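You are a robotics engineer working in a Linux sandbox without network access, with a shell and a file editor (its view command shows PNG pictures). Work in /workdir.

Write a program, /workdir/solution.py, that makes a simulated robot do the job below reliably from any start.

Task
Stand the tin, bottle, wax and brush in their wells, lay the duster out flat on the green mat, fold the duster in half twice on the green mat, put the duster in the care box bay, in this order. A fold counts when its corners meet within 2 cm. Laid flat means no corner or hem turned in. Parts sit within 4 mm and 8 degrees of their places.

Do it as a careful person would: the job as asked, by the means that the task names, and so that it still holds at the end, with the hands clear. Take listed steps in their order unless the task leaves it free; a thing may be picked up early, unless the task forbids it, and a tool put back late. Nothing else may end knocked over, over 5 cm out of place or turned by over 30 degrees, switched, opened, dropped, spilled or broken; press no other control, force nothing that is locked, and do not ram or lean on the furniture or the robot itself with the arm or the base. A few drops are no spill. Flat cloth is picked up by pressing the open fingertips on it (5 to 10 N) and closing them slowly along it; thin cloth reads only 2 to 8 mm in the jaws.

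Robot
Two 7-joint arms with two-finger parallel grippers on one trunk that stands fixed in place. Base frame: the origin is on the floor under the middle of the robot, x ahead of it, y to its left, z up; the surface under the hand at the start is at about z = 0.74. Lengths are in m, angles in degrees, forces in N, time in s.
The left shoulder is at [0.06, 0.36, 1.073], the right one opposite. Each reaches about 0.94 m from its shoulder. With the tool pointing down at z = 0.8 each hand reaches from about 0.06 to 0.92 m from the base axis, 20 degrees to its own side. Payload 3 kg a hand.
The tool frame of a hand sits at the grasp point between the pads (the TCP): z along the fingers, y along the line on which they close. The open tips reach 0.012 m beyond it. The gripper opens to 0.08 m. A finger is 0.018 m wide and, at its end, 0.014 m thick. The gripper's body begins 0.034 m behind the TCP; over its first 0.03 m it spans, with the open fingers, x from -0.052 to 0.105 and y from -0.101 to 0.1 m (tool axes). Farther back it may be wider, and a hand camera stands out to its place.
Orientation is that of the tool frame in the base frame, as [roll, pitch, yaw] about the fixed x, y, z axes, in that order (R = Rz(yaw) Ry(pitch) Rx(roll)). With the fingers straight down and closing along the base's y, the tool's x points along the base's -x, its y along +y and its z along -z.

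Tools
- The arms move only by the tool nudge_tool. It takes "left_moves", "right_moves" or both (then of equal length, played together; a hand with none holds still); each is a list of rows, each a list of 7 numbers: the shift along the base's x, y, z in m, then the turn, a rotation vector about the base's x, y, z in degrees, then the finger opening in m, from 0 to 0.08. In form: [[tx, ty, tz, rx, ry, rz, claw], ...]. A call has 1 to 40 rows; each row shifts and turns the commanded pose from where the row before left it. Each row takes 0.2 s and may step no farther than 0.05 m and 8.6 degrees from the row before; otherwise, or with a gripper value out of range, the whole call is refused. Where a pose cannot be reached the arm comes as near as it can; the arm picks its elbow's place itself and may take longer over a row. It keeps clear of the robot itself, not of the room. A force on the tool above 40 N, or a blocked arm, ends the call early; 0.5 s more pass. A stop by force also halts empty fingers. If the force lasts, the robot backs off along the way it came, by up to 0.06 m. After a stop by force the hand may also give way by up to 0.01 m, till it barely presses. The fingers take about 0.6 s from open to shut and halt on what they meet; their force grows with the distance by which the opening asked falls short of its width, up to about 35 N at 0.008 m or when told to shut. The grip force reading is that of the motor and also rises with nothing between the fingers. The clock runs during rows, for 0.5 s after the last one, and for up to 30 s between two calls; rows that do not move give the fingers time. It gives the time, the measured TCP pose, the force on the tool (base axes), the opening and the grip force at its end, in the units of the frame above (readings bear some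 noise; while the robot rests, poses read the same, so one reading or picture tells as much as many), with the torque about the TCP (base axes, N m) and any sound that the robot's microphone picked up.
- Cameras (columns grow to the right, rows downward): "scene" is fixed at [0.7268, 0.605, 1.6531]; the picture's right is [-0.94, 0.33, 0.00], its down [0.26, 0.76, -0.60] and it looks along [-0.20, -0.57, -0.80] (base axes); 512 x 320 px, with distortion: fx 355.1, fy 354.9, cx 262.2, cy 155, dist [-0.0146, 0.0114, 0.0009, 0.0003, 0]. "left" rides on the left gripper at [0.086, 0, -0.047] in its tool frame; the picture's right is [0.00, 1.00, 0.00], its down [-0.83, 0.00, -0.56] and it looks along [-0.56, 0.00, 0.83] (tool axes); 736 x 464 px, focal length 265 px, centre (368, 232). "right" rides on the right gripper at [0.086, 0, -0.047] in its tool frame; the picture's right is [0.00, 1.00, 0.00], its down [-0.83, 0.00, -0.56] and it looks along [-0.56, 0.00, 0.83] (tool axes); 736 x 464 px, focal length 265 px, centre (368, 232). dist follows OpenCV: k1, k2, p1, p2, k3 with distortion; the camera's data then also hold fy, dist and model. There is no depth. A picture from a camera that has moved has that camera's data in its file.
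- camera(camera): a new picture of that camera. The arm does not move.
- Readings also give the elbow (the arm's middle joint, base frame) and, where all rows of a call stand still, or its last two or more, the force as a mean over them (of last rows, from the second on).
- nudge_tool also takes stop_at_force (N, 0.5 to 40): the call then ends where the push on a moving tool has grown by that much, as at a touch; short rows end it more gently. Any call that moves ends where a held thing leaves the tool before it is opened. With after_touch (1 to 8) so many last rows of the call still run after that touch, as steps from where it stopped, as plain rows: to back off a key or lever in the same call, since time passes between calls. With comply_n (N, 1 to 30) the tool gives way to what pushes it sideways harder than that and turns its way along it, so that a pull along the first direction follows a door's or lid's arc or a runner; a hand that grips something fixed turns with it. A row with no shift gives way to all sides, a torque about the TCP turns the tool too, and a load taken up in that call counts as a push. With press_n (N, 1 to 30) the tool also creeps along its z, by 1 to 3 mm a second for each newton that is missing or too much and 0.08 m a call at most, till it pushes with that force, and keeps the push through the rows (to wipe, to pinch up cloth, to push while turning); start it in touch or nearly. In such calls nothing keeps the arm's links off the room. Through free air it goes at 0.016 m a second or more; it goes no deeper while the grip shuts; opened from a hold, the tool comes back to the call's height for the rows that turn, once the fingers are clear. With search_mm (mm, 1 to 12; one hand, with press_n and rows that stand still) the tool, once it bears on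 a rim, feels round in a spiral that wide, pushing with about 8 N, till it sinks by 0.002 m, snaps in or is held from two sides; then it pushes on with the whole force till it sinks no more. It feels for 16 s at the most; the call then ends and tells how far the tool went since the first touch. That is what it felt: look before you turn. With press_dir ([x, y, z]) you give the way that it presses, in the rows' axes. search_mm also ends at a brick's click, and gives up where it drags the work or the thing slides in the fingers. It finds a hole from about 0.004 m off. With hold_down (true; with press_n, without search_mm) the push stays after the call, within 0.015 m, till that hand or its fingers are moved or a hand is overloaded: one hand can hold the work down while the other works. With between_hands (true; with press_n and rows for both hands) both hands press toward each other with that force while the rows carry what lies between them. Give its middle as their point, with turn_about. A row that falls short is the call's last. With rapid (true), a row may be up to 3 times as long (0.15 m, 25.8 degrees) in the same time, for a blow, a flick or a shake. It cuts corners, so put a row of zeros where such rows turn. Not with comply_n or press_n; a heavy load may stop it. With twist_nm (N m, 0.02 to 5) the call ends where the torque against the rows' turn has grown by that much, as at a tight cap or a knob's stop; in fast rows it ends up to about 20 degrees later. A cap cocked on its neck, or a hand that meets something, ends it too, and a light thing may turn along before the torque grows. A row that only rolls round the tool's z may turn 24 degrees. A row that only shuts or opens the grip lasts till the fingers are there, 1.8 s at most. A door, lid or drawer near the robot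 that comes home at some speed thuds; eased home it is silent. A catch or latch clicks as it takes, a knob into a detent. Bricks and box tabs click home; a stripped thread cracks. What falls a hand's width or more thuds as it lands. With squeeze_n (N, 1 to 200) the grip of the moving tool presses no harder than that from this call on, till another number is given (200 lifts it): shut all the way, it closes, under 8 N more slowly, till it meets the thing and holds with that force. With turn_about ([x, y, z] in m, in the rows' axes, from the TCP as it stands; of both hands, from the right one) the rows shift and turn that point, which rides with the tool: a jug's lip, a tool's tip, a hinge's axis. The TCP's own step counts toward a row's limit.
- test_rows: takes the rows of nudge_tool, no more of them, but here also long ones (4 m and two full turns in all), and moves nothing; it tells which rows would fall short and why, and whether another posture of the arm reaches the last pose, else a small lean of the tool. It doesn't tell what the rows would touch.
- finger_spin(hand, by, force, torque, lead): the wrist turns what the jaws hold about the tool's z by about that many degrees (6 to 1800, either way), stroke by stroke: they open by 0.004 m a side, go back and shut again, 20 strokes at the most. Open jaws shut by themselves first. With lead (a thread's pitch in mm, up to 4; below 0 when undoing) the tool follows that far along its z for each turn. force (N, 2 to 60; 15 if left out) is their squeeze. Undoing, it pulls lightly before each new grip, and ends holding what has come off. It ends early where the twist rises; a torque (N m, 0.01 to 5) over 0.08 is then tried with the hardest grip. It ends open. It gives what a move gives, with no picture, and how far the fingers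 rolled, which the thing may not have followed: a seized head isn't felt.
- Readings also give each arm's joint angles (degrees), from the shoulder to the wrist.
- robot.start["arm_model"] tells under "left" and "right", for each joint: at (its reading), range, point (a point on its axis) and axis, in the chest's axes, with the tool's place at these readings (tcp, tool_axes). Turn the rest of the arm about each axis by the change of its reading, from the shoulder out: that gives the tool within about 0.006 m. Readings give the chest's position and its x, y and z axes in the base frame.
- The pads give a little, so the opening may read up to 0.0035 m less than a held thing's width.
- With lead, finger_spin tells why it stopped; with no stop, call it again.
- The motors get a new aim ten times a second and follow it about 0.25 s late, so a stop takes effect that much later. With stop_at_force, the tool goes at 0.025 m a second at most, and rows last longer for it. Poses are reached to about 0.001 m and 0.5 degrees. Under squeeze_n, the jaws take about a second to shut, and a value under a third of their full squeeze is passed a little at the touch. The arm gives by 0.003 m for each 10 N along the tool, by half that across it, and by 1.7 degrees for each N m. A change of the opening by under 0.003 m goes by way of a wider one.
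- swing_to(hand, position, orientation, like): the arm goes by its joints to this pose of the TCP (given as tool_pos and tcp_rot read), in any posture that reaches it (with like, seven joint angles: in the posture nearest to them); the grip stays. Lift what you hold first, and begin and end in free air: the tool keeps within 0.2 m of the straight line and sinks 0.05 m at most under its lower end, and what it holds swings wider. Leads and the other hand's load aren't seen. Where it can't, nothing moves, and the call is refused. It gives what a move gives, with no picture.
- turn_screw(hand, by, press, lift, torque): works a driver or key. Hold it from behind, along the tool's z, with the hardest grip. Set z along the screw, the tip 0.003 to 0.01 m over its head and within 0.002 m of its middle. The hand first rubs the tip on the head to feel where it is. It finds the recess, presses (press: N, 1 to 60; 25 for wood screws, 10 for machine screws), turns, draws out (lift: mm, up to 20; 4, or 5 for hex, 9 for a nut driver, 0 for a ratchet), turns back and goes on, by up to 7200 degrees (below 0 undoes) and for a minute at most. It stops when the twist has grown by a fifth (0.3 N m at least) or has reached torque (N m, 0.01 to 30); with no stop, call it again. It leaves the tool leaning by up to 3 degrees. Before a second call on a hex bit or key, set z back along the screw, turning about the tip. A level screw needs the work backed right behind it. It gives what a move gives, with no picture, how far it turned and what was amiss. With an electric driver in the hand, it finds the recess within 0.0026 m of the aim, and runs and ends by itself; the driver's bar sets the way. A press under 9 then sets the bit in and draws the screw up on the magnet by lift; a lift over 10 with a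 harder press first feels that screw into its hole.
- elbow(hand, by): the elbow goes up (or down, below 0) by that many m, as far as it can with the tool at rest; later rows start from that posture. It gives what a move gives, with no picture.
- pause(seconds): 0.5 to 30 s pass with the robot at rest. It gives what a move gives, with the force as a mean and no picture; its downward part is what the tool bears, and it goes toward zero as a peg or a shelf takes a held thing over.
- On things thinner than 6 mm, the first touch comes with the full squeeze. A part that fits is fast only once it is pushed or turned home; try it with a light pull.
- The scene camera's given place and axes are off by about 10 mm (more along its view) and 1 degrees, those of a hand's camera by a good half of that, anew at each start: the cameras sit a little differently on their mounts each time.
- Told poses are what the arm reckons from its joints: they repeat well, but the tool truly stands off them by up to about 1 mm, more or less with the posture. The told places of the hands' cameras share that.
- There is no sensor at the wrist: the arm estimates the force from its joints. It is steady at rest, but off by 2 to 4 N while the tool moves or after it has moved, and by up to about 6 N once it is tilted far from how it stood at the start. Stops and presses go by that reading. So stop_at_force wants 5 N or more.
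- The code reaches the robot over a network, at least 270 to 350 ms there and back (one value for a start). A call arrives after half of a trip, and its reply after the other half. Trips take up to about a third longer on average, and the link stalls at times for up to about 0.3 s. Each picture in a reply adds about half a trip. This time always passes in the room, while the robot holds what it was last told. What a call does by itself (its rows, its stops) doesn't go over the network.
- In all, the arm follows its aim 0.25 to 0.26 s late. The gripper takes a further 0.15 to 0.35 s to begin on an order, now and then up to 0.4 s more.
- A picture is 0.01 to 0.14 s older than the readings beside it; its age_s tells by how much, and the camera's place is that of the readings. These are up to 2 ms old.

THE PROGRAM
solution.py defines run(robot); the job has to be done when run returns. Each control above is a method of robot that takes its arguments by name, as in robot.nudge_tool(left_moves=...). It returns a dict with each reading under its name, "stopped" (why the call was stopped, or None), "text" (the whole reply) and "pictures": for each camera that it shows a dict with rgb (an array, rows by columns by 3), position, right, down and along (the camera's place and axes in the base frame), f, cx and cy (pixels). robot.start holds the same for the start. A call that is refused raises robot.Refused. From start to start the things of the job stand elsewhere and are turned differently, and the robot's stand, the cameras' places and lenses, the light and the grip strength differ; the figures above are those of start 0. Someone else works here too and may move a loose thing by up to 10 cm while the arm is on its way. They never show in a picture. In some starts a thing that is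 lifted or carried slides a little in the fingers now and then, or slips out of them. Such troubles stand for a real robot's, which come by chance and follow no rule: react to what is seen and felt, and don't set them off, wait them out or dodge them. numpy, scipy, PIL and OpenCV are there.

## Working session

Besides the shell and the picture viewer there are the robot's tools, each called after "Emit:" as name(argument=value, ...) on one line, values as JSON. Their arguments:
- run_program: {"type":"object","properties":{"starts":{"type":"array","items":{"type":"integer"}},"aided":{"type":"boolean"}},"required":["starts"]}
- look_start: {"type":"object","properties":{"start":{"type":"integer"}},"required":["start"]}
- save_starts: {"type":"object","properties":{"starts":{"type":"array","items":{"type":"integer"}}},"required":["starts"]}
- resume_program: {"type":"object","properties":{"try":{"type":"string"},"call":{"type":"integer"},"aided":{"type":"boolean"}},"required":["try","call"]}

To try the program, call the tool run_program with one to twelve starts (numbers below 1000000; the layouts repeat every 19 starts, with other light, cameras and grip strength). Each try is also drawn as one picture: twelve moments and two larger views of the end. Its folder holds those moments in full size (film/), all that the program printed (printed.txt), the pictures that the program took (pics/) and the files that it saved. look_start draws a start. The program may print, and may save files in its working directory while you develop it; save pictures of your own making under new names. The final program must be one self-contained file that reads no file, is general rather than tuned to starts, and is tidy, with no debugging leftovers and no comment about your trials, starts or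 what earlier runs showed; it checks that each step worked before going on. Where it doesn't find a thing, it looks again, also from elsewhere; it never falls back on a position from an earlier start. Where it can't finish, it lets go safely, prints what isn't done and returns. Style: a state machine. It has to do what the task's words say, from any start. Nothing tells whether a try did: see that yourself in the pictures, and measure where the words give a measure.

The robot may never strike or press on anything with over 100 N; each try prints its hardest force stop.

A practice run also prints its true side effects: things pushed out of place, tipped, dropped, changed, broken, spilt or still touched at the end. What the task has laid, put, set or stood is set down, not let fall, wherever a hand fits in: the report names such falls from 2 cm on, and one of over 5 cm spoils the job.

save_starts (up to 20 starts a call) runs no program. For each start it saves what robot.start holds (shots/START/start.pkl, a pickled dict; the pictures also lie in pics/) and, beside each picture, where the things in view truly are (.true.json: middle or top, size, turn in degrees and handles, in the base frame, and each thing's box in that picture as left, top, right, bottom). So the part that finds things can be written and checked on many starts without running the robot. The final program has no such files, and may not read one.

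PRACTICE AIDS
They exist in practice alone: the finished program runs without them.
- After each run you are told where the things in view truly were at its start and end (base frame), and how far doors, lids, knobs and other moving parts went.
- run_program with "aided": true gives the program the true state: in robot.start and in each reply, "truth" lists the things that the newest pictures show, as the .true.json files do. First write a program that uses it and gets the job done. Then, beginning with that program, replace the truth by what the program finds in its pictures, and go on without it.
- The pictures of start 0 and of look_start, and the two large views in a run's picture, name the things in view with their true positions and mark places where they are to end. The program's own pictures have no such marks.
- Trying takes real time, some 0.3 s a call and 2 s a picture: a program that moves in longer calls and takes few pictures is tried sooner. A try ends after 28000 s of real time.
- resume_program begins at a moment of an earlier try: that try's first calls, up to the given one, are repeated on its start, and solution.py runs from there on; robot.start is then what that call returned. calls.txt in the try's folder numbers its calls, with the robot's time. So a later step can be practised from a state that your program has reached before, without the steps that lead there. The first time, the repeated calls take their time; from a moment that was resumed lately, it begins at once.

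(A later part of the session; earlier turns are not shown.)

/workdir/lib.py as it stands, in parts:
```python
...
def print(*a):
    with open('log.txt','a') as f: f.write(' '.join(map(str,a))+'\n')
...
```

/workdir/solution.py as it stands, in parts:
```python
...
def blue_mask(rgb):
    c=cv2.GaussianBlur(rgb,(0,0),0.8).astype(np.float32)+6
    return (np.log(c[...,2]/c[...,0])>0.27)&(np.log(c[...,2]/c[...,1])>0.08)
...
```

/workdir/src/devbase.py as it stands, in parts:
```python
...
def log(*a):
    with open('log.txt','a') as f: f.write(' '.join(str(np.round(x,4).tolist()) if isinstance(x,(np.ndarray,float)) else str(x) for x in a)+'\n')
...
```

```bash
cd /workdir; cat > lg.py <<'EOF'
import sys,re
for d in sys.argv[1:]:
    print('==',d)
    for l in open(d+'/log.txt'):
        l=l.rstrip()
        if ' pic ' in l and '-p' not in sys.argv[0]:
            l=l[:170]
        l=re.sub(r' q \[.*?\]','',l); l=re.sub(r' rot \[.*?\]','',l); l=re.sub(r' r=\d+','',l)
        print(l[:200])
EOF
for s in 1 4 6 12 13 18; do echo == $s; grep -E "^tip|^shou|^span|^pair|^turn|stopped" runs/007_start$s/log.txt | cut -c1-260; grep -E " w 0.0(0[0-9]*)? " runs/007_start$s/log.txt | awk '{print $1,$4}' | tr '\n' ' ' >/dev/null; grep -oE "^#[0-9]+ t=[0-9.]+ r=[0-9]+ (left|right)|w 0\.0(0[0-9]*)? " runs/007_start$s/log.txt | awk '/^#/{a=$1 substr($4,1,1)} /^w/{printf "%s:%s ",a,$2}'; echo; tail -2 runs/007_start$s/log.txt | head -1 | cut -c1-30; done
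python3 - <<'EOF'
import cv2,numpy as np,glob
rows=[]
for s in (4,6,12,13,18):
    f=sorted(glob.glob(f'/workdir/runs/007_start{s}/pics/*.png'))
    sc=[i for i,x in enumerate(f) if 'scene' in x and '000_' not in x][0]
    sel=[f[sc-1],f[sc],f[sc+1],f[-1]]
    rows.append(np.hstack([cv2.resize(cv2.imread(x),(390,246),interpolation=cv2.INTER_AREA) for x in sel]))
cv2.imwrite('/workdir/v/h.png',np.vstack(rows))
EOF
```

```text
== 1
tip [0.5215, -0.0521, 1.0586] [0.5279, -0.0577, 1.0826]
#12 t=26.8 r=189 left [0.5496, -0.0291, 1.1401] rot [180.0, 30.2, 110.1] F [0.1, 0.7, 0.3] w 0.0 q [-58, -21, 86, 114, 52, 52, -66]  stopped in row 10 (left hand): the held thing left the tool; the commanded pose is now the measured one
#12 t=26.8 r=189 right [0.5494, -0.1797, 1.1412] rot [-180.0, 29.9, -110.1] F [-2.0, -1.0, -0.5] w 0.0799 q [13, -15, 1, 131, 32, 51, -74]  stopped in row 10 (left hand): the held thing left the tool; the commanded pose is now the measured one
#1r:0.004 #2r:0.004 #11l:0.0016 #12l:0.0 #13l:0.0 
#18 t=36.2 r=205 right [0.4099
== 4
tip [0.5909, -0.0488, 0.9894] [0.5861, -0.0561, 1.0134]
shoulders [0.02, 0.0472] [0.4761, -0.1451, 0.9683] [0.6136, -0.0253, 0.9744] -147.6791 tipz 0.9036
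turn 27.6791
shoulders [0.021, 0.0422] [0.5044, -0.1682, 1.0008] [0.6173, -0.0333, 1.0006] -135.3643 tipz 0.9366
span 0.2175
pair [0.445, -0.037, 0.743] [0.556, -0.239, 0.741] 0.2305
#2r:0.0043 #11l:0.0018 #12l:0.0018 #13l:0.0018 #20l:0.0018 #29r:0.0029 #30l:0.0018 #30r:0.0029 
#34 pic right 043_right.png ([
== 6
tip [0.5499, -0.1206, 1.0341] [0.5503, -0.121, 1.0581]
shoulders [0.0343, 0.055] [0.614, 0.0364, 0.9327] [0.5232, -0.1815, 0.9283] 68.0434 tipz 0.8603
turn -8.0434
shoulders [0.0335, 0.0536] [0.5924, 0.0365, 0.9288] [0.526, -0.1828, 0.9267] 76.842 tipz 0.8598
shoulders [0.0324, 0.0538] [0.59, 0.0351, 0.9264] [0.5277, -0.1849, 0.9244] 79.2519 tipz 0.8553
shoulders [0.0335, 0.0546] [0.5888, 0.0356, 0.9281] [0.5295, -0.1858, 0.9275] 79.6511 tipz 0.8592
span 0.3365
#53 t=94.0 r=432 left [0.6167, 0.0762, 0.7816] rot [-179.2, 9.7, 72.3] F [0.1, -0.3, 3.8] w 0.002 q [-117, -49, 140, 105, 57, 48, -119]  stopped in row 12 (left hand): the force on the tool passed its limit at 40 N (the readings are from after the stop); the c
#53 t=94.0 r=432 right [0.5141, -0.2382, 0.779] rot [179.2, 10.4, -108.0] F [-0.3, -1.4, -1.4] w 0.0799 q [-13, 25, 24, 144, -2, 9, -62]  stopped in row 12 (left hand): the force on the tool passed its limit at 40 N (the readings are from after the stop); the 
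pair [0.379, 0.133, 0.775] [0.417, 0.036, 0.742] 0.1093
#1r:0.0044 #2r:0.0041 #11l:0.002 #12l:0.002 #13l:0.002 #20l:0.002 #29r:0.0 #39r:0.0 #49r:0.0 #51l:0.002 #53l:0.002 
#55 pic right 070_right.png ([
== 12
tip [0.5698, -0.0839, 1.085] [0.5687, -0.0875, 1.109]
shoulders [0.0192, 0.0294] [0.5366, -0.0412, 1.0087] [0.5004, -0.1604, 1.0072] 72.6071 tipz 0.9407
turn -12.6071
shoulders [0.0199, 0.0267] [0.5369, -0.0487, 1.0121] [0.4982, -0.1583, 1.0056] 63.9889 tipz 0.9408
span 0.2125
pair [0.571, -0.2, 0.744] [0.555, -0.281, 0.743] 0.0826
#2r:0.0053 #11l:0.0023 #12l:0.0023 #13l:0.0023 #20l:0.0023 #29r:0.003 #30l:0.0023 #30r:0.003 
#34 pic right 043_right.png ([
== 13
tip [0.546, -0.1, 1.0703] [0.5457, -0.1, 1.0943]
shoulders [0.0343, 0.0438] [0.5817, 0.0163, 0.9837] [0.5257, -0.1907, 0.9627] 81.7633 tipz 0.8957
turn -21.7633
shoulders [0.0271, 0.0446] [0.5444, 0.0208, 0.9716] [0.5618, -0.1853, 0.9508] 102.8377 tipz 0.8716
span 0.2652
pair [0.442, -0.142, 0.745] [0.475, -0.433, 0.741] 0.2929
#1r:0.0041 #2r:0.0039 #11l:0.0038 #12l:0.0038 #13l:0.0038 #20l:0.0038 #29r:0.002 #30l:0.0038 #30r:0.002 #40l:0.0027 #40r:0.0022 #43l:0.0027 #43r:0.0024 #45l:0.0027 #45r:0.0022 
#48 t=100.0 r=426 right [0.578
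== 18
tip [0.5457, -0.0867, 0.9814] [0.5511, -0.0877, 1.0054]
shoulders [0.0197, 0.0358] [0.4707, -0.1791, 0.9247] [0.5992, 0.0237, 0.9883] -136.9492 tipz 0.8603
turn 16.9492
shoulders [0.0198, 0.0333] [0.5929, -0.001, 0.9905] [0.4975, -0.19, 0.9288] 46.4536 tipz 0.8648
span 0.2917
pair [0.42, -0.097, 0.741] [0.498, -0.383, 0.741] 0.2964
#1r:0.0024 #2r:0.0019 #11l:0.0019 #12l:0.0019 #13l:0.0019 #20l:0.0019 #29r:0.0027 #30l:0.0019 #30r:0.0027 #40l:0.0016 #40r:0.0 #43l:0.0016 #43r:0.0 #45l:0.0016 #45r:0.0 
#48 t=94.6 r=393 right [0.5284
```

View /workdir/v/h.png

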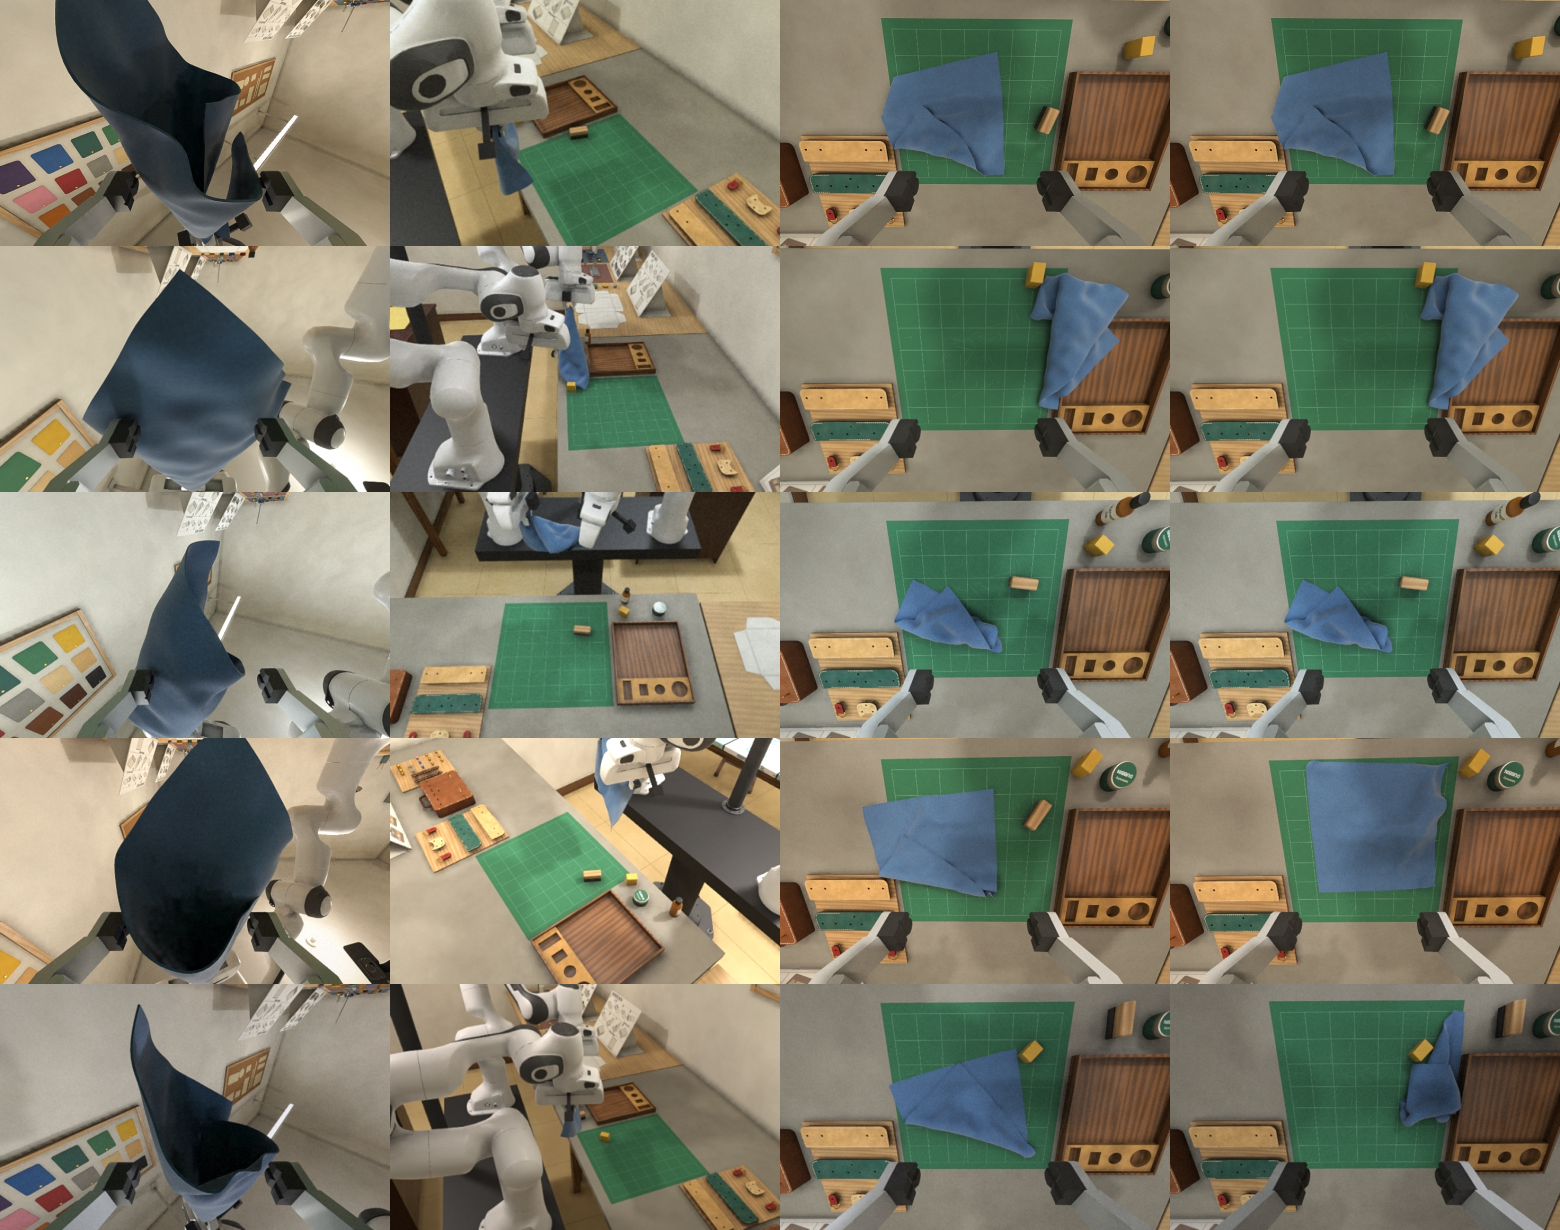

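```bash
cd /workdir; python3 - <<'EOF'
import cv2,numpy as np,glob
exec(open('solution.py').read())
rows=[]
for s in (4,6,12,1):
    f=[x for x in sorted(glob.glob(f'/workdir/runs/007_start{s}/pics/*.png')) if '000_' not in x]
    sel=f[:7]; ims=[]
    for x in sel:
        im=cv2.imread(x); m=blue_mask(im[:,:,::-1].copy())
        cs,_=cv2.findContours(m.astype(np.uint8),cv2.RETR_LIST,cv2.CHAIN_APPROX_NONE); cv2.drawContours(im,cs,-1,(0,0,255),1)
        ims.append(cv2.resize(im[::-1,::-1][:,228:508],(220,364),interpolation=cv2.INTER_AREA))
    rows.append(np.hstack(ims))
cv2.imwrite('/workdir/v/h.png',np.vstack(rows))
EOF
grep -E "pic" runs/007_start4/log.txt | sed -n '3,7p' | cut -c1-170;  grep -E "pic" runs/007_start12/log.txt | sed -n '3,7p' | cut -c1-170; grep -E "^#1[0-3] t" runs/007_start4/log.txt | cut -c1-170
```

```text
#8 pic left 010_left.png ([[0.537, -0.173, 1.112], [0.577, -0.045, 0.962], [0.625, -0.071, 1.007], [0.54, -0.156, 1.202]], 0.12, 1.258)
#10 pic left 013_left.png ([[0.537, -0.174, 1.113], [0.584, -0.054, 0.964], [0.625, -0.071, 1.009], [0.54, -0.156, 1.202]], 0.11, 1.258)
#15 pic right 019_right.png ([[0.574, -0.073, 1.049], [0.521, -0.064, 1.237], [0.534, -0.099, 0.971], [0.506, -0.162, 0.888]], 0.17, 1.255)
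#17 pic right 022_right.png ([[0.576, -0.073, 1.05], [0.521, -0.064, 1.237], [0.538, -0.1, 0.971], [0.514, -0.16, 0.887]], 0.17, 1.255)
#19 pic right 024_right.png ([[0.576, -0.075, 1.05], [0.521, -0.064, 1.237], [0.537, -0.099, 0.971], [0.512, -0.159, 0.887]], 0.17, 1.255)
#8 pic left 010_left.png ([[0.506, -0.037, 1.12], [0.545, -0.135, 1.106], [0.579, -0.075, 1.077], [0.508, -0.104, 1.206]], 0.11, 1.265)
#10 pic left 013_left.png ([[0.5, -0.059, 1.123], [0.541, -0.136, 1.107], [0.578, -0.078, 1.076], [0.507, -0.104, 1.206]], 0.11, 1.265)
#15 pic right 019_right.png ([[0.544, -0.042, 1.075], [0.515, -0.078, 1.181], [0.554, -0.068, 1.231], [0.524, -0.061, 0.937]], 0.11, 1.231)
#17 pic right 022_right.png ([[0.544, -0.043, 1.075], [0.515, -0.079, 1.181], [0.554, -0.069, 1.231], [0.523, -0.065, 0.937]], 0.11, 1.231)
#19 pic right 024_right.png ([[0.544, -0.043, 1.075], [0.515, -0.079, 1.181], [0.554, -0.069, 1.231], [0.522, -0.065, 0.937]], 0.11, 1.231)
#11 t=21.8 r=106 left [0.5875, -0.0591, 1.0142] rot [-0.4, 80.2, -60.3] F [-0.2, -0.3, -2.7] w 0.0018 q [-100, -30, 131, 128, 161, 79, -148]  
#12 t=25.3 r=130 left [0.5498, -0.029, 1.1401] rot [180.0, 30.1, 110.1] F [0.0, -0.8, -1.5] w 0.0018 q [-78, 1, 114, 117, 24, 40, -49]  
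#12 t=25.3 r=130 right [0.5506, -0.1814, 1.1397] rot [-179.9, 30.1, -110.0] F [-1.3, 0.4, 1.2] w 0.0799 q [17, -15, -3, 131, 31, 51, -73]  
#13 t=28.5 r=146 left [0.5496, -0.0993, 1.2196] rot [179.9, -0.1, 90.1] F [0.4, 0.3, -1.1] w 0.0018 q [-101, -34, 123, 63, 28, 96, -60]  
#13 t=28.5 r=146 right [0.6065, -0.2543, 0.9945] rot [-179.9, 56.1, -70.1] F [-1.9, -0.6, -0.5] w 0.0799 q [8, 21, -14, 109, 53, 88, -137]  
```

View /workdir/v/h.png

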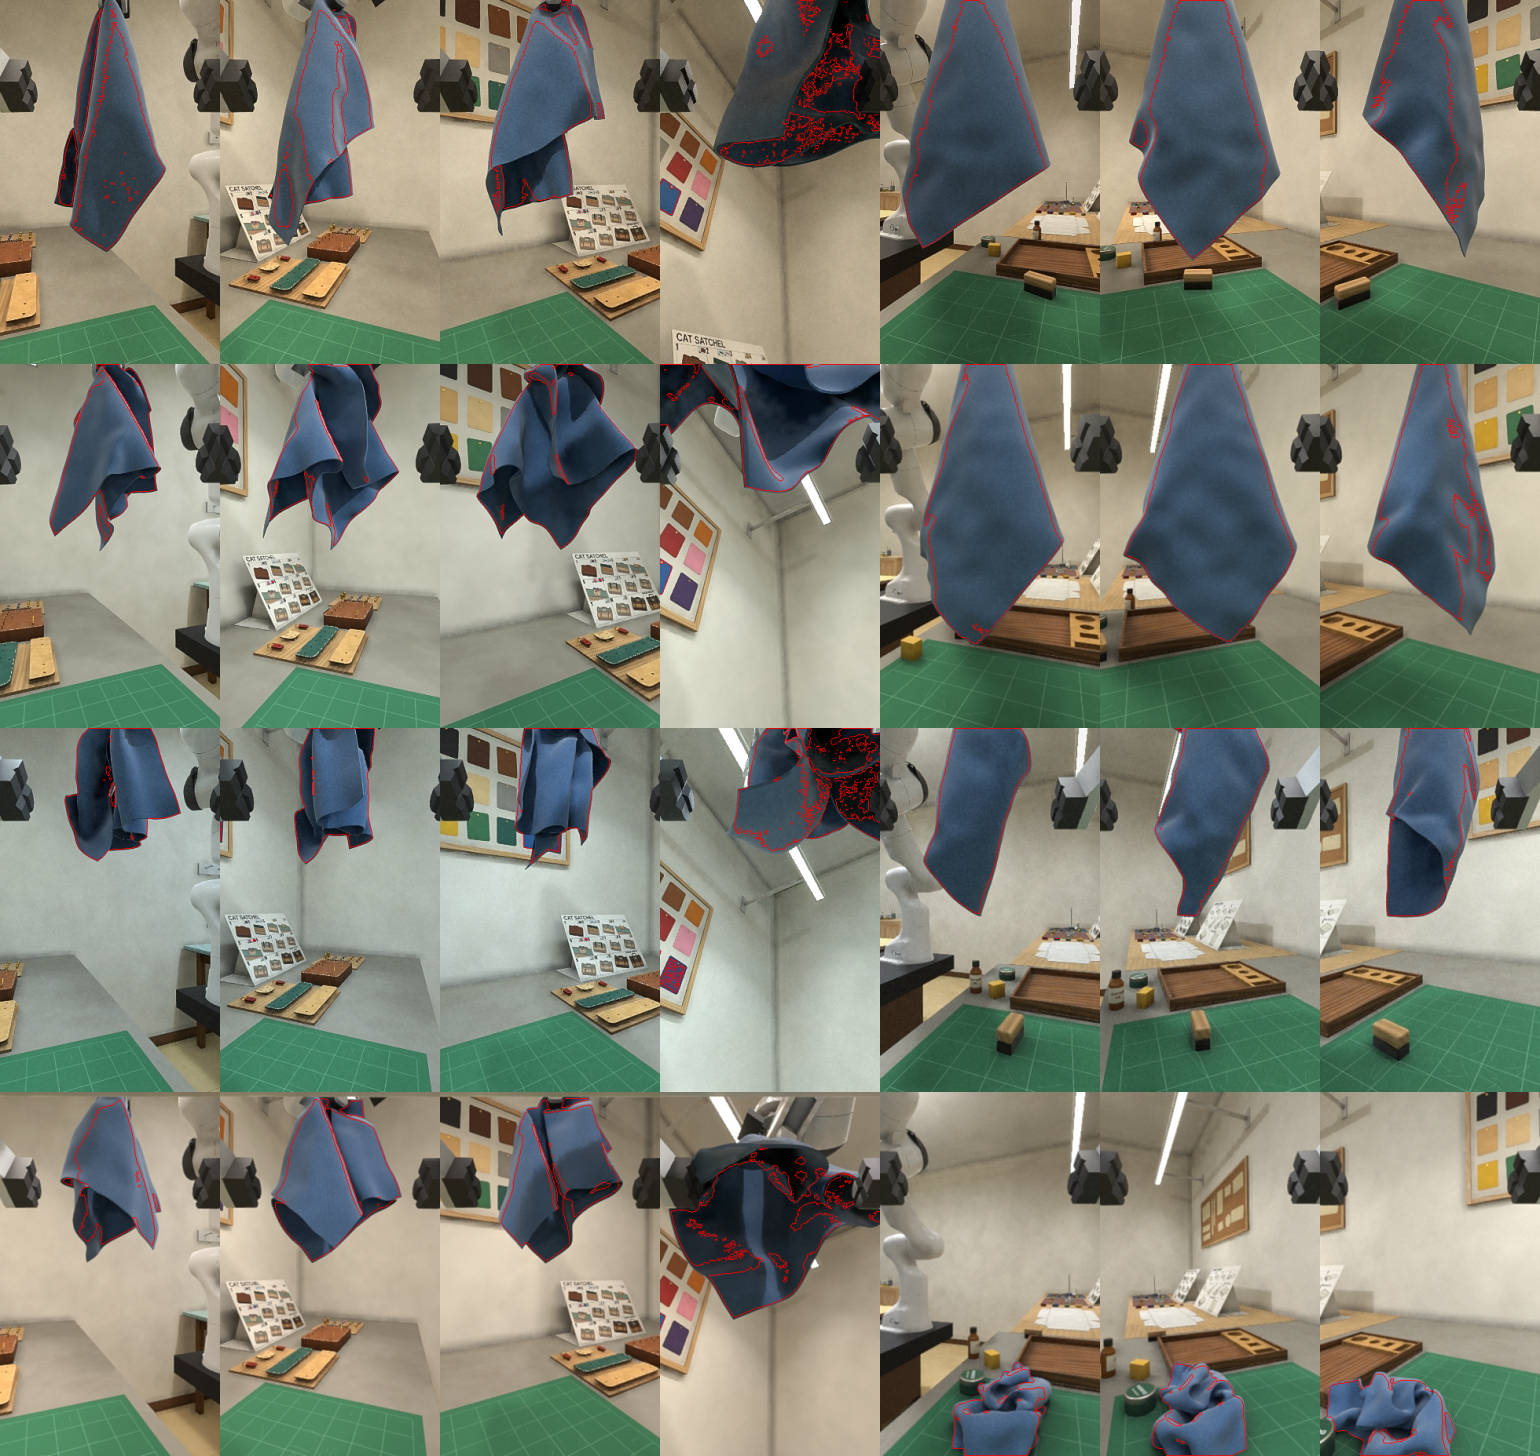

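```bash
cd /workdir; python3 - <<'EOF'
import cv2,numpy as np,glob
rows=[]
for s in (13,18):
    f=[x for x in sorted(glob.glob(f'/workdir/runs/007_start{s}/pics/*.png')) if '000_' not in x][-7:-1]
    ims=[cv2.resize(cv2.imread(x),(515,325),interpolation=cv2.INTER_AREA) for x in f]
    rows+= [np.hstack(ims[:3]),np.hstack(ims[3:])]
cv2.imwrite('/workdir/v/h.png',np.vstack(rows))
EOF
for s in 13 18; do sed -n '/^pair/,$p' runs/007_start$s/log.txt | sed -e 's/ rot \[[^]]*\]//' | cut -c1-150 | head -16; done
```

```text
pair [0.442, -0.142, 0.745] [0.475, -0.433, 0.741] 0.2929
#35 t=68.1 r=318 left [0.4557, -0.1563, 0.8795] F [-1.2, 0.4, -0.3] w 0.0398 q [-79, -50, 122, 101, 49, 58, -59]  
#35 t=68.1 r=318 right [0.4865, -0.4158, 0.8799] F [0.3, 0.9, 3.0] w 0.0799 q [-46, 2, 38, 151, -2, 28, -103]  
#36 t=70.6 r=321 left [0.4553, -0.1571, 0.7999] F [-1.3, 0.0, 0.1] w 0.0398 q [-83, -57, 129, 99, 55, 53, -62]  
#36 t=70.6 r=321 right [0.4865, -0.4155, 0.7999] F [-0.1, 1.3, 1.3] w 0.0399 q [-41, 18, 28, 148, -28, 18, -83]  
#37 pic left 048_left.png ([[0.442, -0.142, 0.745], [0.693, -0.131, 0.755], [0.537, -0.346, 0.752], [0.475, -0.433, 0.741]], 0.7, 0.77)
#38 pic right 049_right.png ([[0.442, -0.142, 0.745], [0.693, -0.131, 0.755], [0.537, -0.346, 0.752], [0.475, -0.433, 0.741]], 0.7, 0.77)
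#39 t=72.7 r=327 left [0.4551, -0.1571, 0.7552] F [-2.2, 0.7, 0.3] w 0.0398 q [-86, -61, 132, 97, 58, 50, -63]  
#39 t=72.7 r=327 right [0.4859, -0.4155, 0.7559] F [-0.5, 0.5, 2.5] w 0.0399 q [-33, 26, 18, 145, -38, 13, -76]  
#40 t=83.0 r=368 left [0.456, -0.1571, 0.7537] F [-1.0, 0.3, 8.2] w 0.0027 q [-86, -62, 132, 97, 58, 50, -63] {'press_n': 7} 
#40 t=83.0 r=368 right [0.4871, -0.4159, 0.7538] F [-1.2, 1.2, 6.2] w 0.0022 q [-33, 26, 18, 145, -38, 12, -75] {'press_n': 7} 
#41 pic left 053_left.png ([[0.455, -0.148, 0.755], [0.681, -0.125, 0.763], [0.527, -0.347, 0.742], [0.487, -0.417, 0.748]], 0.68, 0.765)
#42 pic right 054_right.png ([[0.455, -0.148, 0.755], [0.681, -0.125, 0.763], [0.527, -0.347, 0.742], [0.487, -0.417, 0.748]], 0.68, 0.765)
#43 t=88.6 r=395 left [0.7416, -0.0194, 1.0457] F [-2.5, 1.5, 0.1] w 0.0027 q [-98, -53, 115, 92, 43, 30, -79]  
#43 t=88.6 r=395 right [0.741, -0.2813, 1.0483] F [-2.4, 1.4, -0.4] w 0.0024 q [-32, 18, 37, 117, -51, 14, -44]  
#44 pic scene 057_scene.png ([[0.741, -0.01, 1.047], [0.783, -0.018, 0.774], [0.785, -0.298, 0.772], [0.745, -0.282, 1.043]], 0.12, 1.05)
pair [0.42, -0.097, 0.741] [0.498, -0.383, 0.741] 0.2964
#35 t=70.5 r=306 left [0.456, -0.0592, 0.8985] F [0.6, 0.7, -1.4] w 0.04 q [-1, 28, 50, 120, -30, 45, -1]  
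#35 t=70.5 r=306 right [0.5255, -0.3446, 0.8899] F [-1.2, 1.4, 0.3] w 0.0797 q [-92, -69, 91, 136, 75, 75, -143]  
#36 t=72.5 r=309 left [0.4554, -0.0679, 0.8772] F [0.5, -0.3, -2.7] w 0.03 q [1, 32, 47, 118, -34, 44, 0]  
#36 t=72.5 r=309 right [0.5252, -0.3494, 0.8602] F [-1.7, 0.2, -0.7] w 0.0297 q [-96, -54, 100, 138, 68, 59, -143]  
#37 pic left 047_left.png ([[0.449, -0.22, 0.745], [0.667, -0.033, 0.75], [0.42, -0.097, 0.741], [0.498, -0.383, 0.741]], 0.59, 0.768)
#38 pic right 048_right.png ([[0.449, -0.22, 0.745], [0.667, -0.033, 0.75], [0.42, -0.097, 0.741], [0.498, -0.383, 0.741]], 0.59, 0.768)
#39 t=75.7 r=314 left [0.4562, -0.1037, 0.7571] F [0.2, 0.8, -1.6] w 0.03 q [15, 48, 35, 109, -44, 38, 8]  
#39 t=75.7 r=314 right [0.5261, -0.3595, 0.7559] F [-1.3, 0.2, -0.6] w 0.0297 q [-110, -57, 119, 133, 80, 49, -150]  
#40 t=81.0 r=339 left [0.4564, -0.1051, 0.7539] F [-0.5, 1.0, 7.6] w 0.0016 q [16, 48, 34, 108, -44, 37, 8] {'press_n': 7} 
#40 t=81.0 r=339 right [0.5265, -0.3595, 0.7541] F [-1.1, 1.2, 7.1] w 0.0 q [-110, -57, 119, 133, 81, 48, -150] {'press_n': 7} 
#41 pic left 053_left.png ([[0.444, -0.217, 0.744], [0.653, -0.028, 0.751], [0.435, -0.093, 0.741], [0.488, -0.38, 0.741]], 0.56, 0.769)
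#42 pic right 054_right.png ([[0.444, -0.217, 0.744], [0.653, -0.028, 0.751], [0.435, -0.093, 0.741], [0.488, -0.38, 0.741]], 0.56, 0.769)
#43 t=83.3 r=353 left [0.4562, -0.1039, 0.7926] F [0.0, 1.2, -2.5] w 0.0016 q [13, 44, 37, 110, -41, 40, 6]  
#43 t=83.3 r=353 right [0.5252, -0.3596, 0.8176] F [-0.9, -0.1, -0.6] w 0.0 q [-103, -52, 109, 137, 72, 52, -146]  
#44 pic scene 056_scene.png ([[0.437, -0.211, 0.745], [0.649, -0.025, 0.751], [0.427, -0.09, 0.783], [0.478, -0.372, 0.741]], 0.56, 0.792)
```

View /workdir/v/h.png

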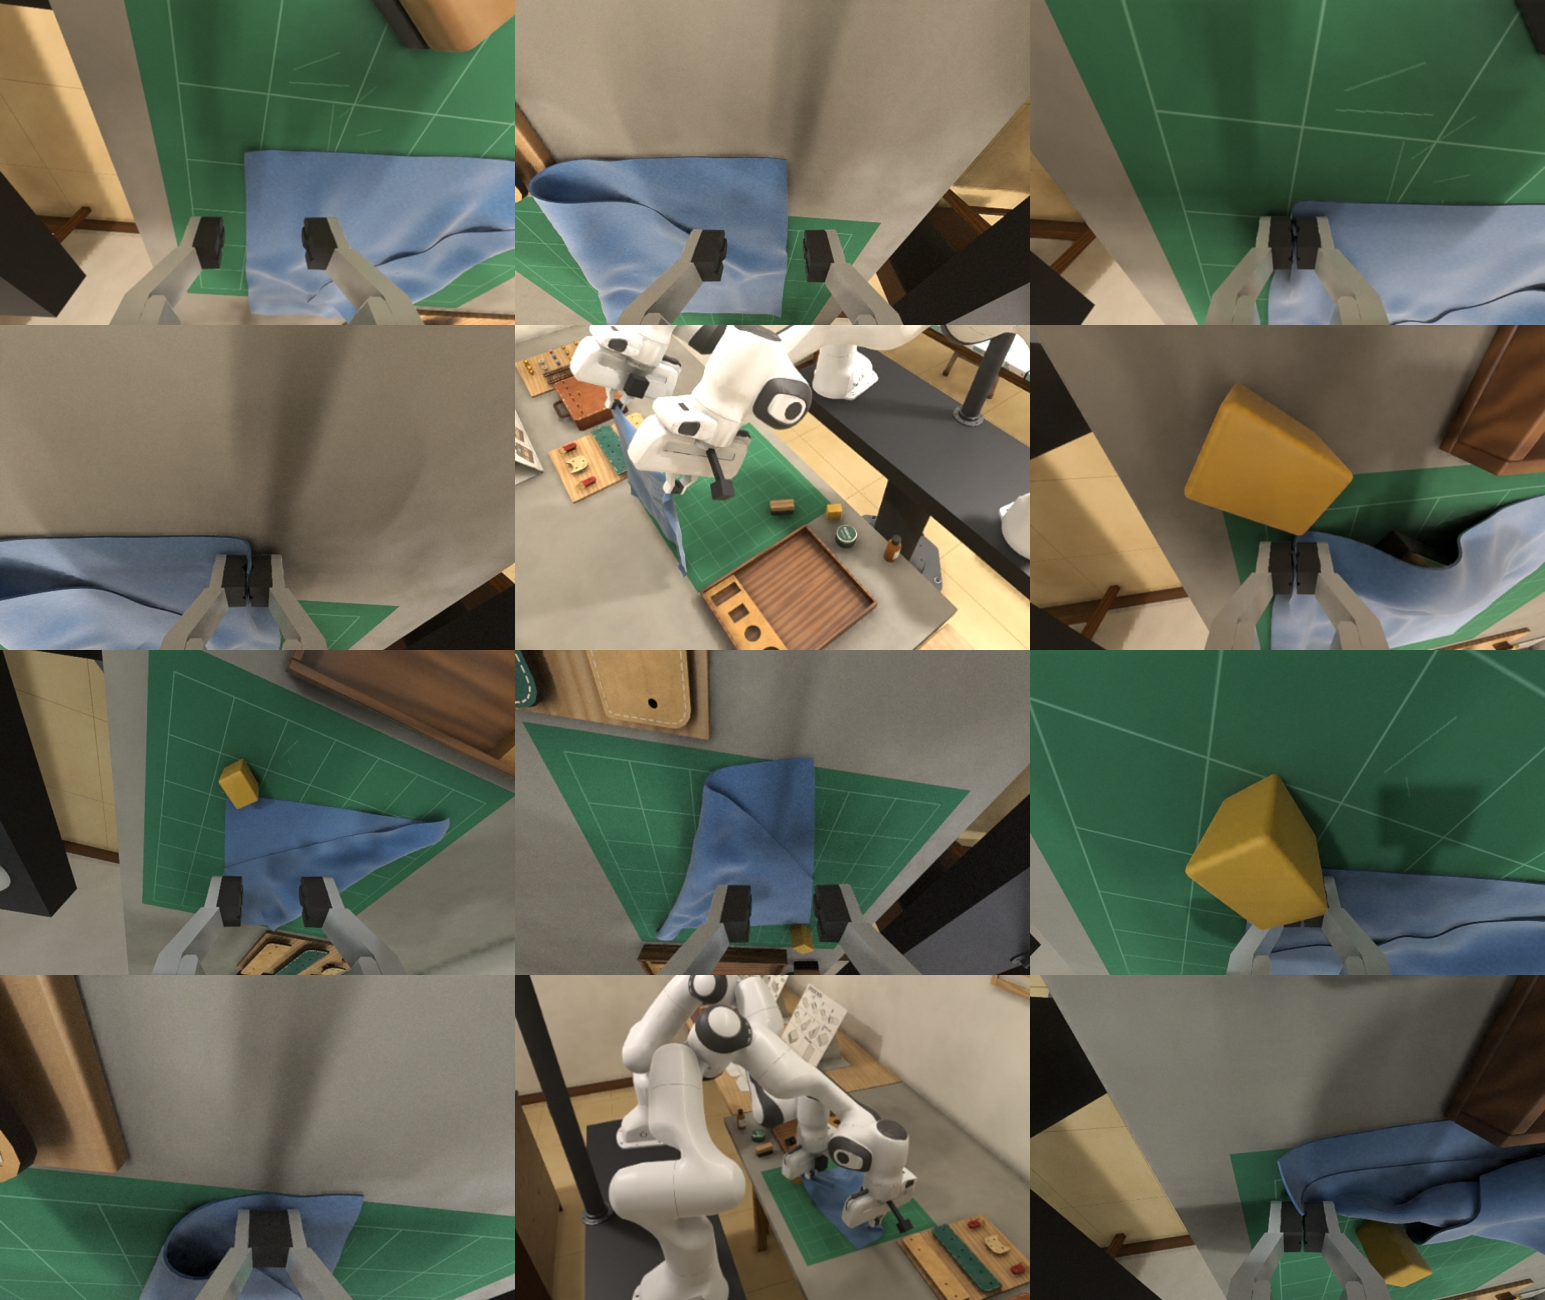

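```bash
cd /workdir; ls; wc -l src/*.py; ls runs
```

```text
__pycache__
build.py
cam.py
kin.py
lg.py
lib.py
mont.py
pics
runs
shots
solution.py
src
start0
v
   72 src/a_head.py
  101 src/b_arms.py
   26 src/devbase.py
   99 src/exp1.py
  298 total
002_start0
003_start0
004_start0
005_start1
005_start4
005_start6
006_start0
006_start1
006_start12
006_start4
006_start6
006_start9
007_start1
007_start12
007_start13
007_start18
007_start4
007_start6
```

```bash
cd /workdir; cat build.py src/a_head.py src/b_arms.py src/devbase.py
```

```text
import sys
open('/workdir/solution.py','w').write(''.join(open(f'/workdir/src/{n}.py').read() for n in sys.argv[1:]))
import itertools
from collections import namedtuple

import cv2
import numpy as np
from scipy import ndimage
from scipy.spatial.transform import Rotation

HANDS = ("left", "right")
SIDE = {"left": 1, "right": -1}
OTHER = {"left": "right", "right": "left"}
TABLE_Z = 0.74
UP = np.array([0.0, 0.0, 1.0])


class Setback(Exception):
    """A step did not work; the state machine looks again and goes on from what it sees."""


# ------------------------------------------------------------------ geometry

Pose = namedtuple("Pose", "p R")
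DOWN = np.diag([-1.0, 1.0, -1.0])


def turn(vector):
    """Rotation matrix of a rotation vector in degrees."""
    return Rotation.from_rotvec(np.asarray(vector, float), degrees=True).as_matrix()


def turn_of(R):
    return Rotation.from_matrix(R).as_rotvec(degrees=True)


def compass(angle):
    return np.array([np.cos(np.radians(angle)), np.sin(np.radians(angle)), 0.0])


def bearing(v):
    return float(np.degrees(np.arctan2(v[1], v[0])))


def wrap(angle, period=360.0):
    return (angle + period / 2) % period - period / 2


def norm(v):
    return float(np.linalg.norm(v))


def unit(v):
    return np.asarray(v, float) / max(norm(v), 1e-9)


def at_height(p, z):
    return np.array([p[0], p[1], z])


def tool(yaw, lean=0.0, heading=None):
    """Tool turned by yaw from straight down, its fingers then swung by lean towards heading.

    At yaw 0 the jaws close along y and the camera is on the robot's side.  With the heading
    left out, a positive lean lowers the camera and a negative one raises it.
    """
    heading = yaw if heading is None else heading
    return turn(lean * compass(heading - 90)) @ turn(yaw * UP) @ DOWN


def tilt_and_yaw(R):
    axis = np.cross(-UP, R[:, 2])
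    tilt = unit(axis) * np.degrees(np.arctan2(norm(axis), -R[2, 2]))
    return tilt, bearing(-(turn(-tilt) @ R)[:, 0])


# ------------------------------------------------------------------ arms

UPPER_ARM, FOREARM, WRIST_OFFSET, WRIST_TO_TCP = 0.3266, 0.3928, 0.088, 0.207


def shoulder(hand):
    return np.array([0.06, 0.36 * SIDE[hand], 1.073])


def wrist_of(hand, pose):
    """The wrist centre: on a ring round the tool's axis, on the side of the shoulder."""
    z = pose.R[:, 2]
    ring = pose.p - WRIST_TO_TCP * z
    home = shoulder(hand) - ring
    return ring + WRIST_OFFSET * unit(home - (home @ z) * z)


def spare_reach(hand, pose):
    return UPPER_ARM + FOREARM - norm(wrist_of(hand, pose) - shoulder(hand))


def unwound_yaw(hand, pose):
    """Tilt and yaw of a pose, the yaw on the branch that the last joint can reach."""
    tilt, yaw = tilt_and_yaw(pose.R)
    middle = bearing(pose.p - shoulder(hand)) - 45 * SIDE[hand]
    return tilt, middle + wrap(yaw - middle)


def blend(hand, a, b, shares):
    (tilt_a, yaw_a), (tilt_b, yaw_b) = unwound_yaw(hand, a), unwound_yaw(hand, b)
    return [Pose(a.p + s * (b.p - a.p),
                 turn(tilt_a + s * (tilt_b - tilt_a)) @ tool(yaw_a + s * (yaw_b - yaw_a)))
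            for s in shares]


def swept_angle(hand, a, b):
    poses = blend(hand, a, b, np.linspace(0, 1, 9))
    return 8 * max(norm(turn_of(v.R @ u.R.T)) for u, v in zip(poses, poses[1:]))


class Arms:
    """Turns way points into rows, and keeps the newest readings and the commanded poses."""

    def __init__(self, robot):
        self.robot = robot
        self.reading = robot.start
        self.aim = {h: self.pose(h) for h in HANDS}
        self.jaw = {h: float(np.clip(self.width(h), 0, 0.08)) for h in HANDS}

    def pose(self, hand):
        R = Rotation.from_euler("xyz", self.reading[hand + "_tcp_rot"], degrees=True).as_matrix()
        return Pose(np.array(self.reading[hand + "_tool_pos"], float), R)

    def width(self, hand):
        return self.reading[hand + "_width"]

    def _rows(self, way, step):
        hands = [h for h in HANDS if any(h in point or h + "_jaw" in point for point in way)]
        aim, jaw, rows = dict(self.aim), dict(self.jaw), {h: [] for h in hands}
        for point in way:
            goal = {h: point.get(h, aim[h]) for h in hands}
            goal = {h: g if isinstance(g, Pose) else Pose(np.array(g, float), aim[h].R)
                    for h, g in goal.items()}
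            count = max(max(norm(goal[h].p - aim[h].p) / point.get("step", step),
                            swept_angle(h, aim[h], goal[h]) / 8.3) for h in hands)
            count = max(int(np.ceil(count - 1e-6)), point.get("rows", 1))
            for h in hands:
                jaw[h] = float(point.get(h + "_jaw", jaw[h]))
                poses = blend(h, aim[h], goal[h], np.linspace(0, 1, count + 1))
                rows[h] += [[*map(float, v.p - u.p), *map(float, turn_of(v.R @ u.R.T)), jaw[h]]
                            for u, v in zip(poses, poses[1:])]
                aim[h] = goal[h]
        return rows, aim, jaw

    def move(self, *way, step=0.049, **options):
        """Go through the way points; gives True if the move was stopped on its way.

        A way point maps "left" and "right" to a pose or a position, "left_jaw" and
        "right_jaw" to an opening, and may set its own "step" and least number of "rows".
        """
        rows, aim, jaw = self._rows(way, step)
        count = len(next(iter(rows.values())))
        for first in range(0, count, 40):
            part = {h + "_moves": r[first:first + 40] for h, r in rows.items()}
            self.reading = self.robot.nudge_tool(**part, **options)
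            if self.reading["stopped"]:
                break
        stopped = bool(self.reading["stopped"])
        for h in rows:
            now = self.pose(h)
            arrived = norm(now.p - aim[h].p) < 0.003 and norm(turn_of(now.R @ aim[h].R.T)) < 1.5
            self.aim[h] = aim[h] if arrived and not stopped and "press_n" not in options else now
            self.jaw[h] = jaw[h]
        return stopped

    def can_follow(self, *way):
        rows, _, _ = self._rows(way, 0.049)
        merged = {h + "_moves": r for h, r in rows.items()}
        return "short" not in self.robot.test_rows(**merged)["text"]


import os, re, time, pickle
def log(*a):
    with open('log.txt','a') as f: f.write(' '.join(str(np.round(x,4).tolist()) if isinstance(x,(np.ndarray,float)) else str(x) for x in a)+'\n')
def start_no(): return int(re.findall(r'start(\d+)',os.getcwd())[-1])
class Spy:
    def __init__(s,robot):
        s.r=robot; s.start=robot.start; s.Refused=robot.Refused; s.n=0; s.truth={}; s.note(robot.start); s.t0=time.time()
    def note(s,o):
        for t in o.get('truth',[]): s.truth[t['name']]=t
    def __getattr__(s,name):
        def f(**k):
            o=getattr(s.r,name)(**k); s.n+=1; s.note(o)
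            if name=='camera':
                d=s.truth.get('duster')
                import glob
                fs=sorted(glob.glob('pics/*.png'))
                log(f"#{s.n} pic {k['camera']} {os.path.basename(fs[-1]) if fs else ''}",(d['own_corners'],d['lies_open'],d['top_z']) if d else '')
            elif name=='test_rows': log(f"#{s.n} test",o['text'][:200])
            else:
                for h in HANDS:
                    if h+'_moves' in k or name!='nudge_tool':
                        log(f"#{s.n} t={o['t']} r={time.time()-s.t0:.0f} {h} {o[h+'_tool_pos']} rot {o[h+'_tcp_rot']} F {o[h+'_ft_force']} w {o[h+'_width']} q {[round(x) for x in o[h+'_joint angles']]}",{a:b for a,b in k.items() if 'moves' not in a} or '',o['stopped'] or '')
            return o
        return f
```

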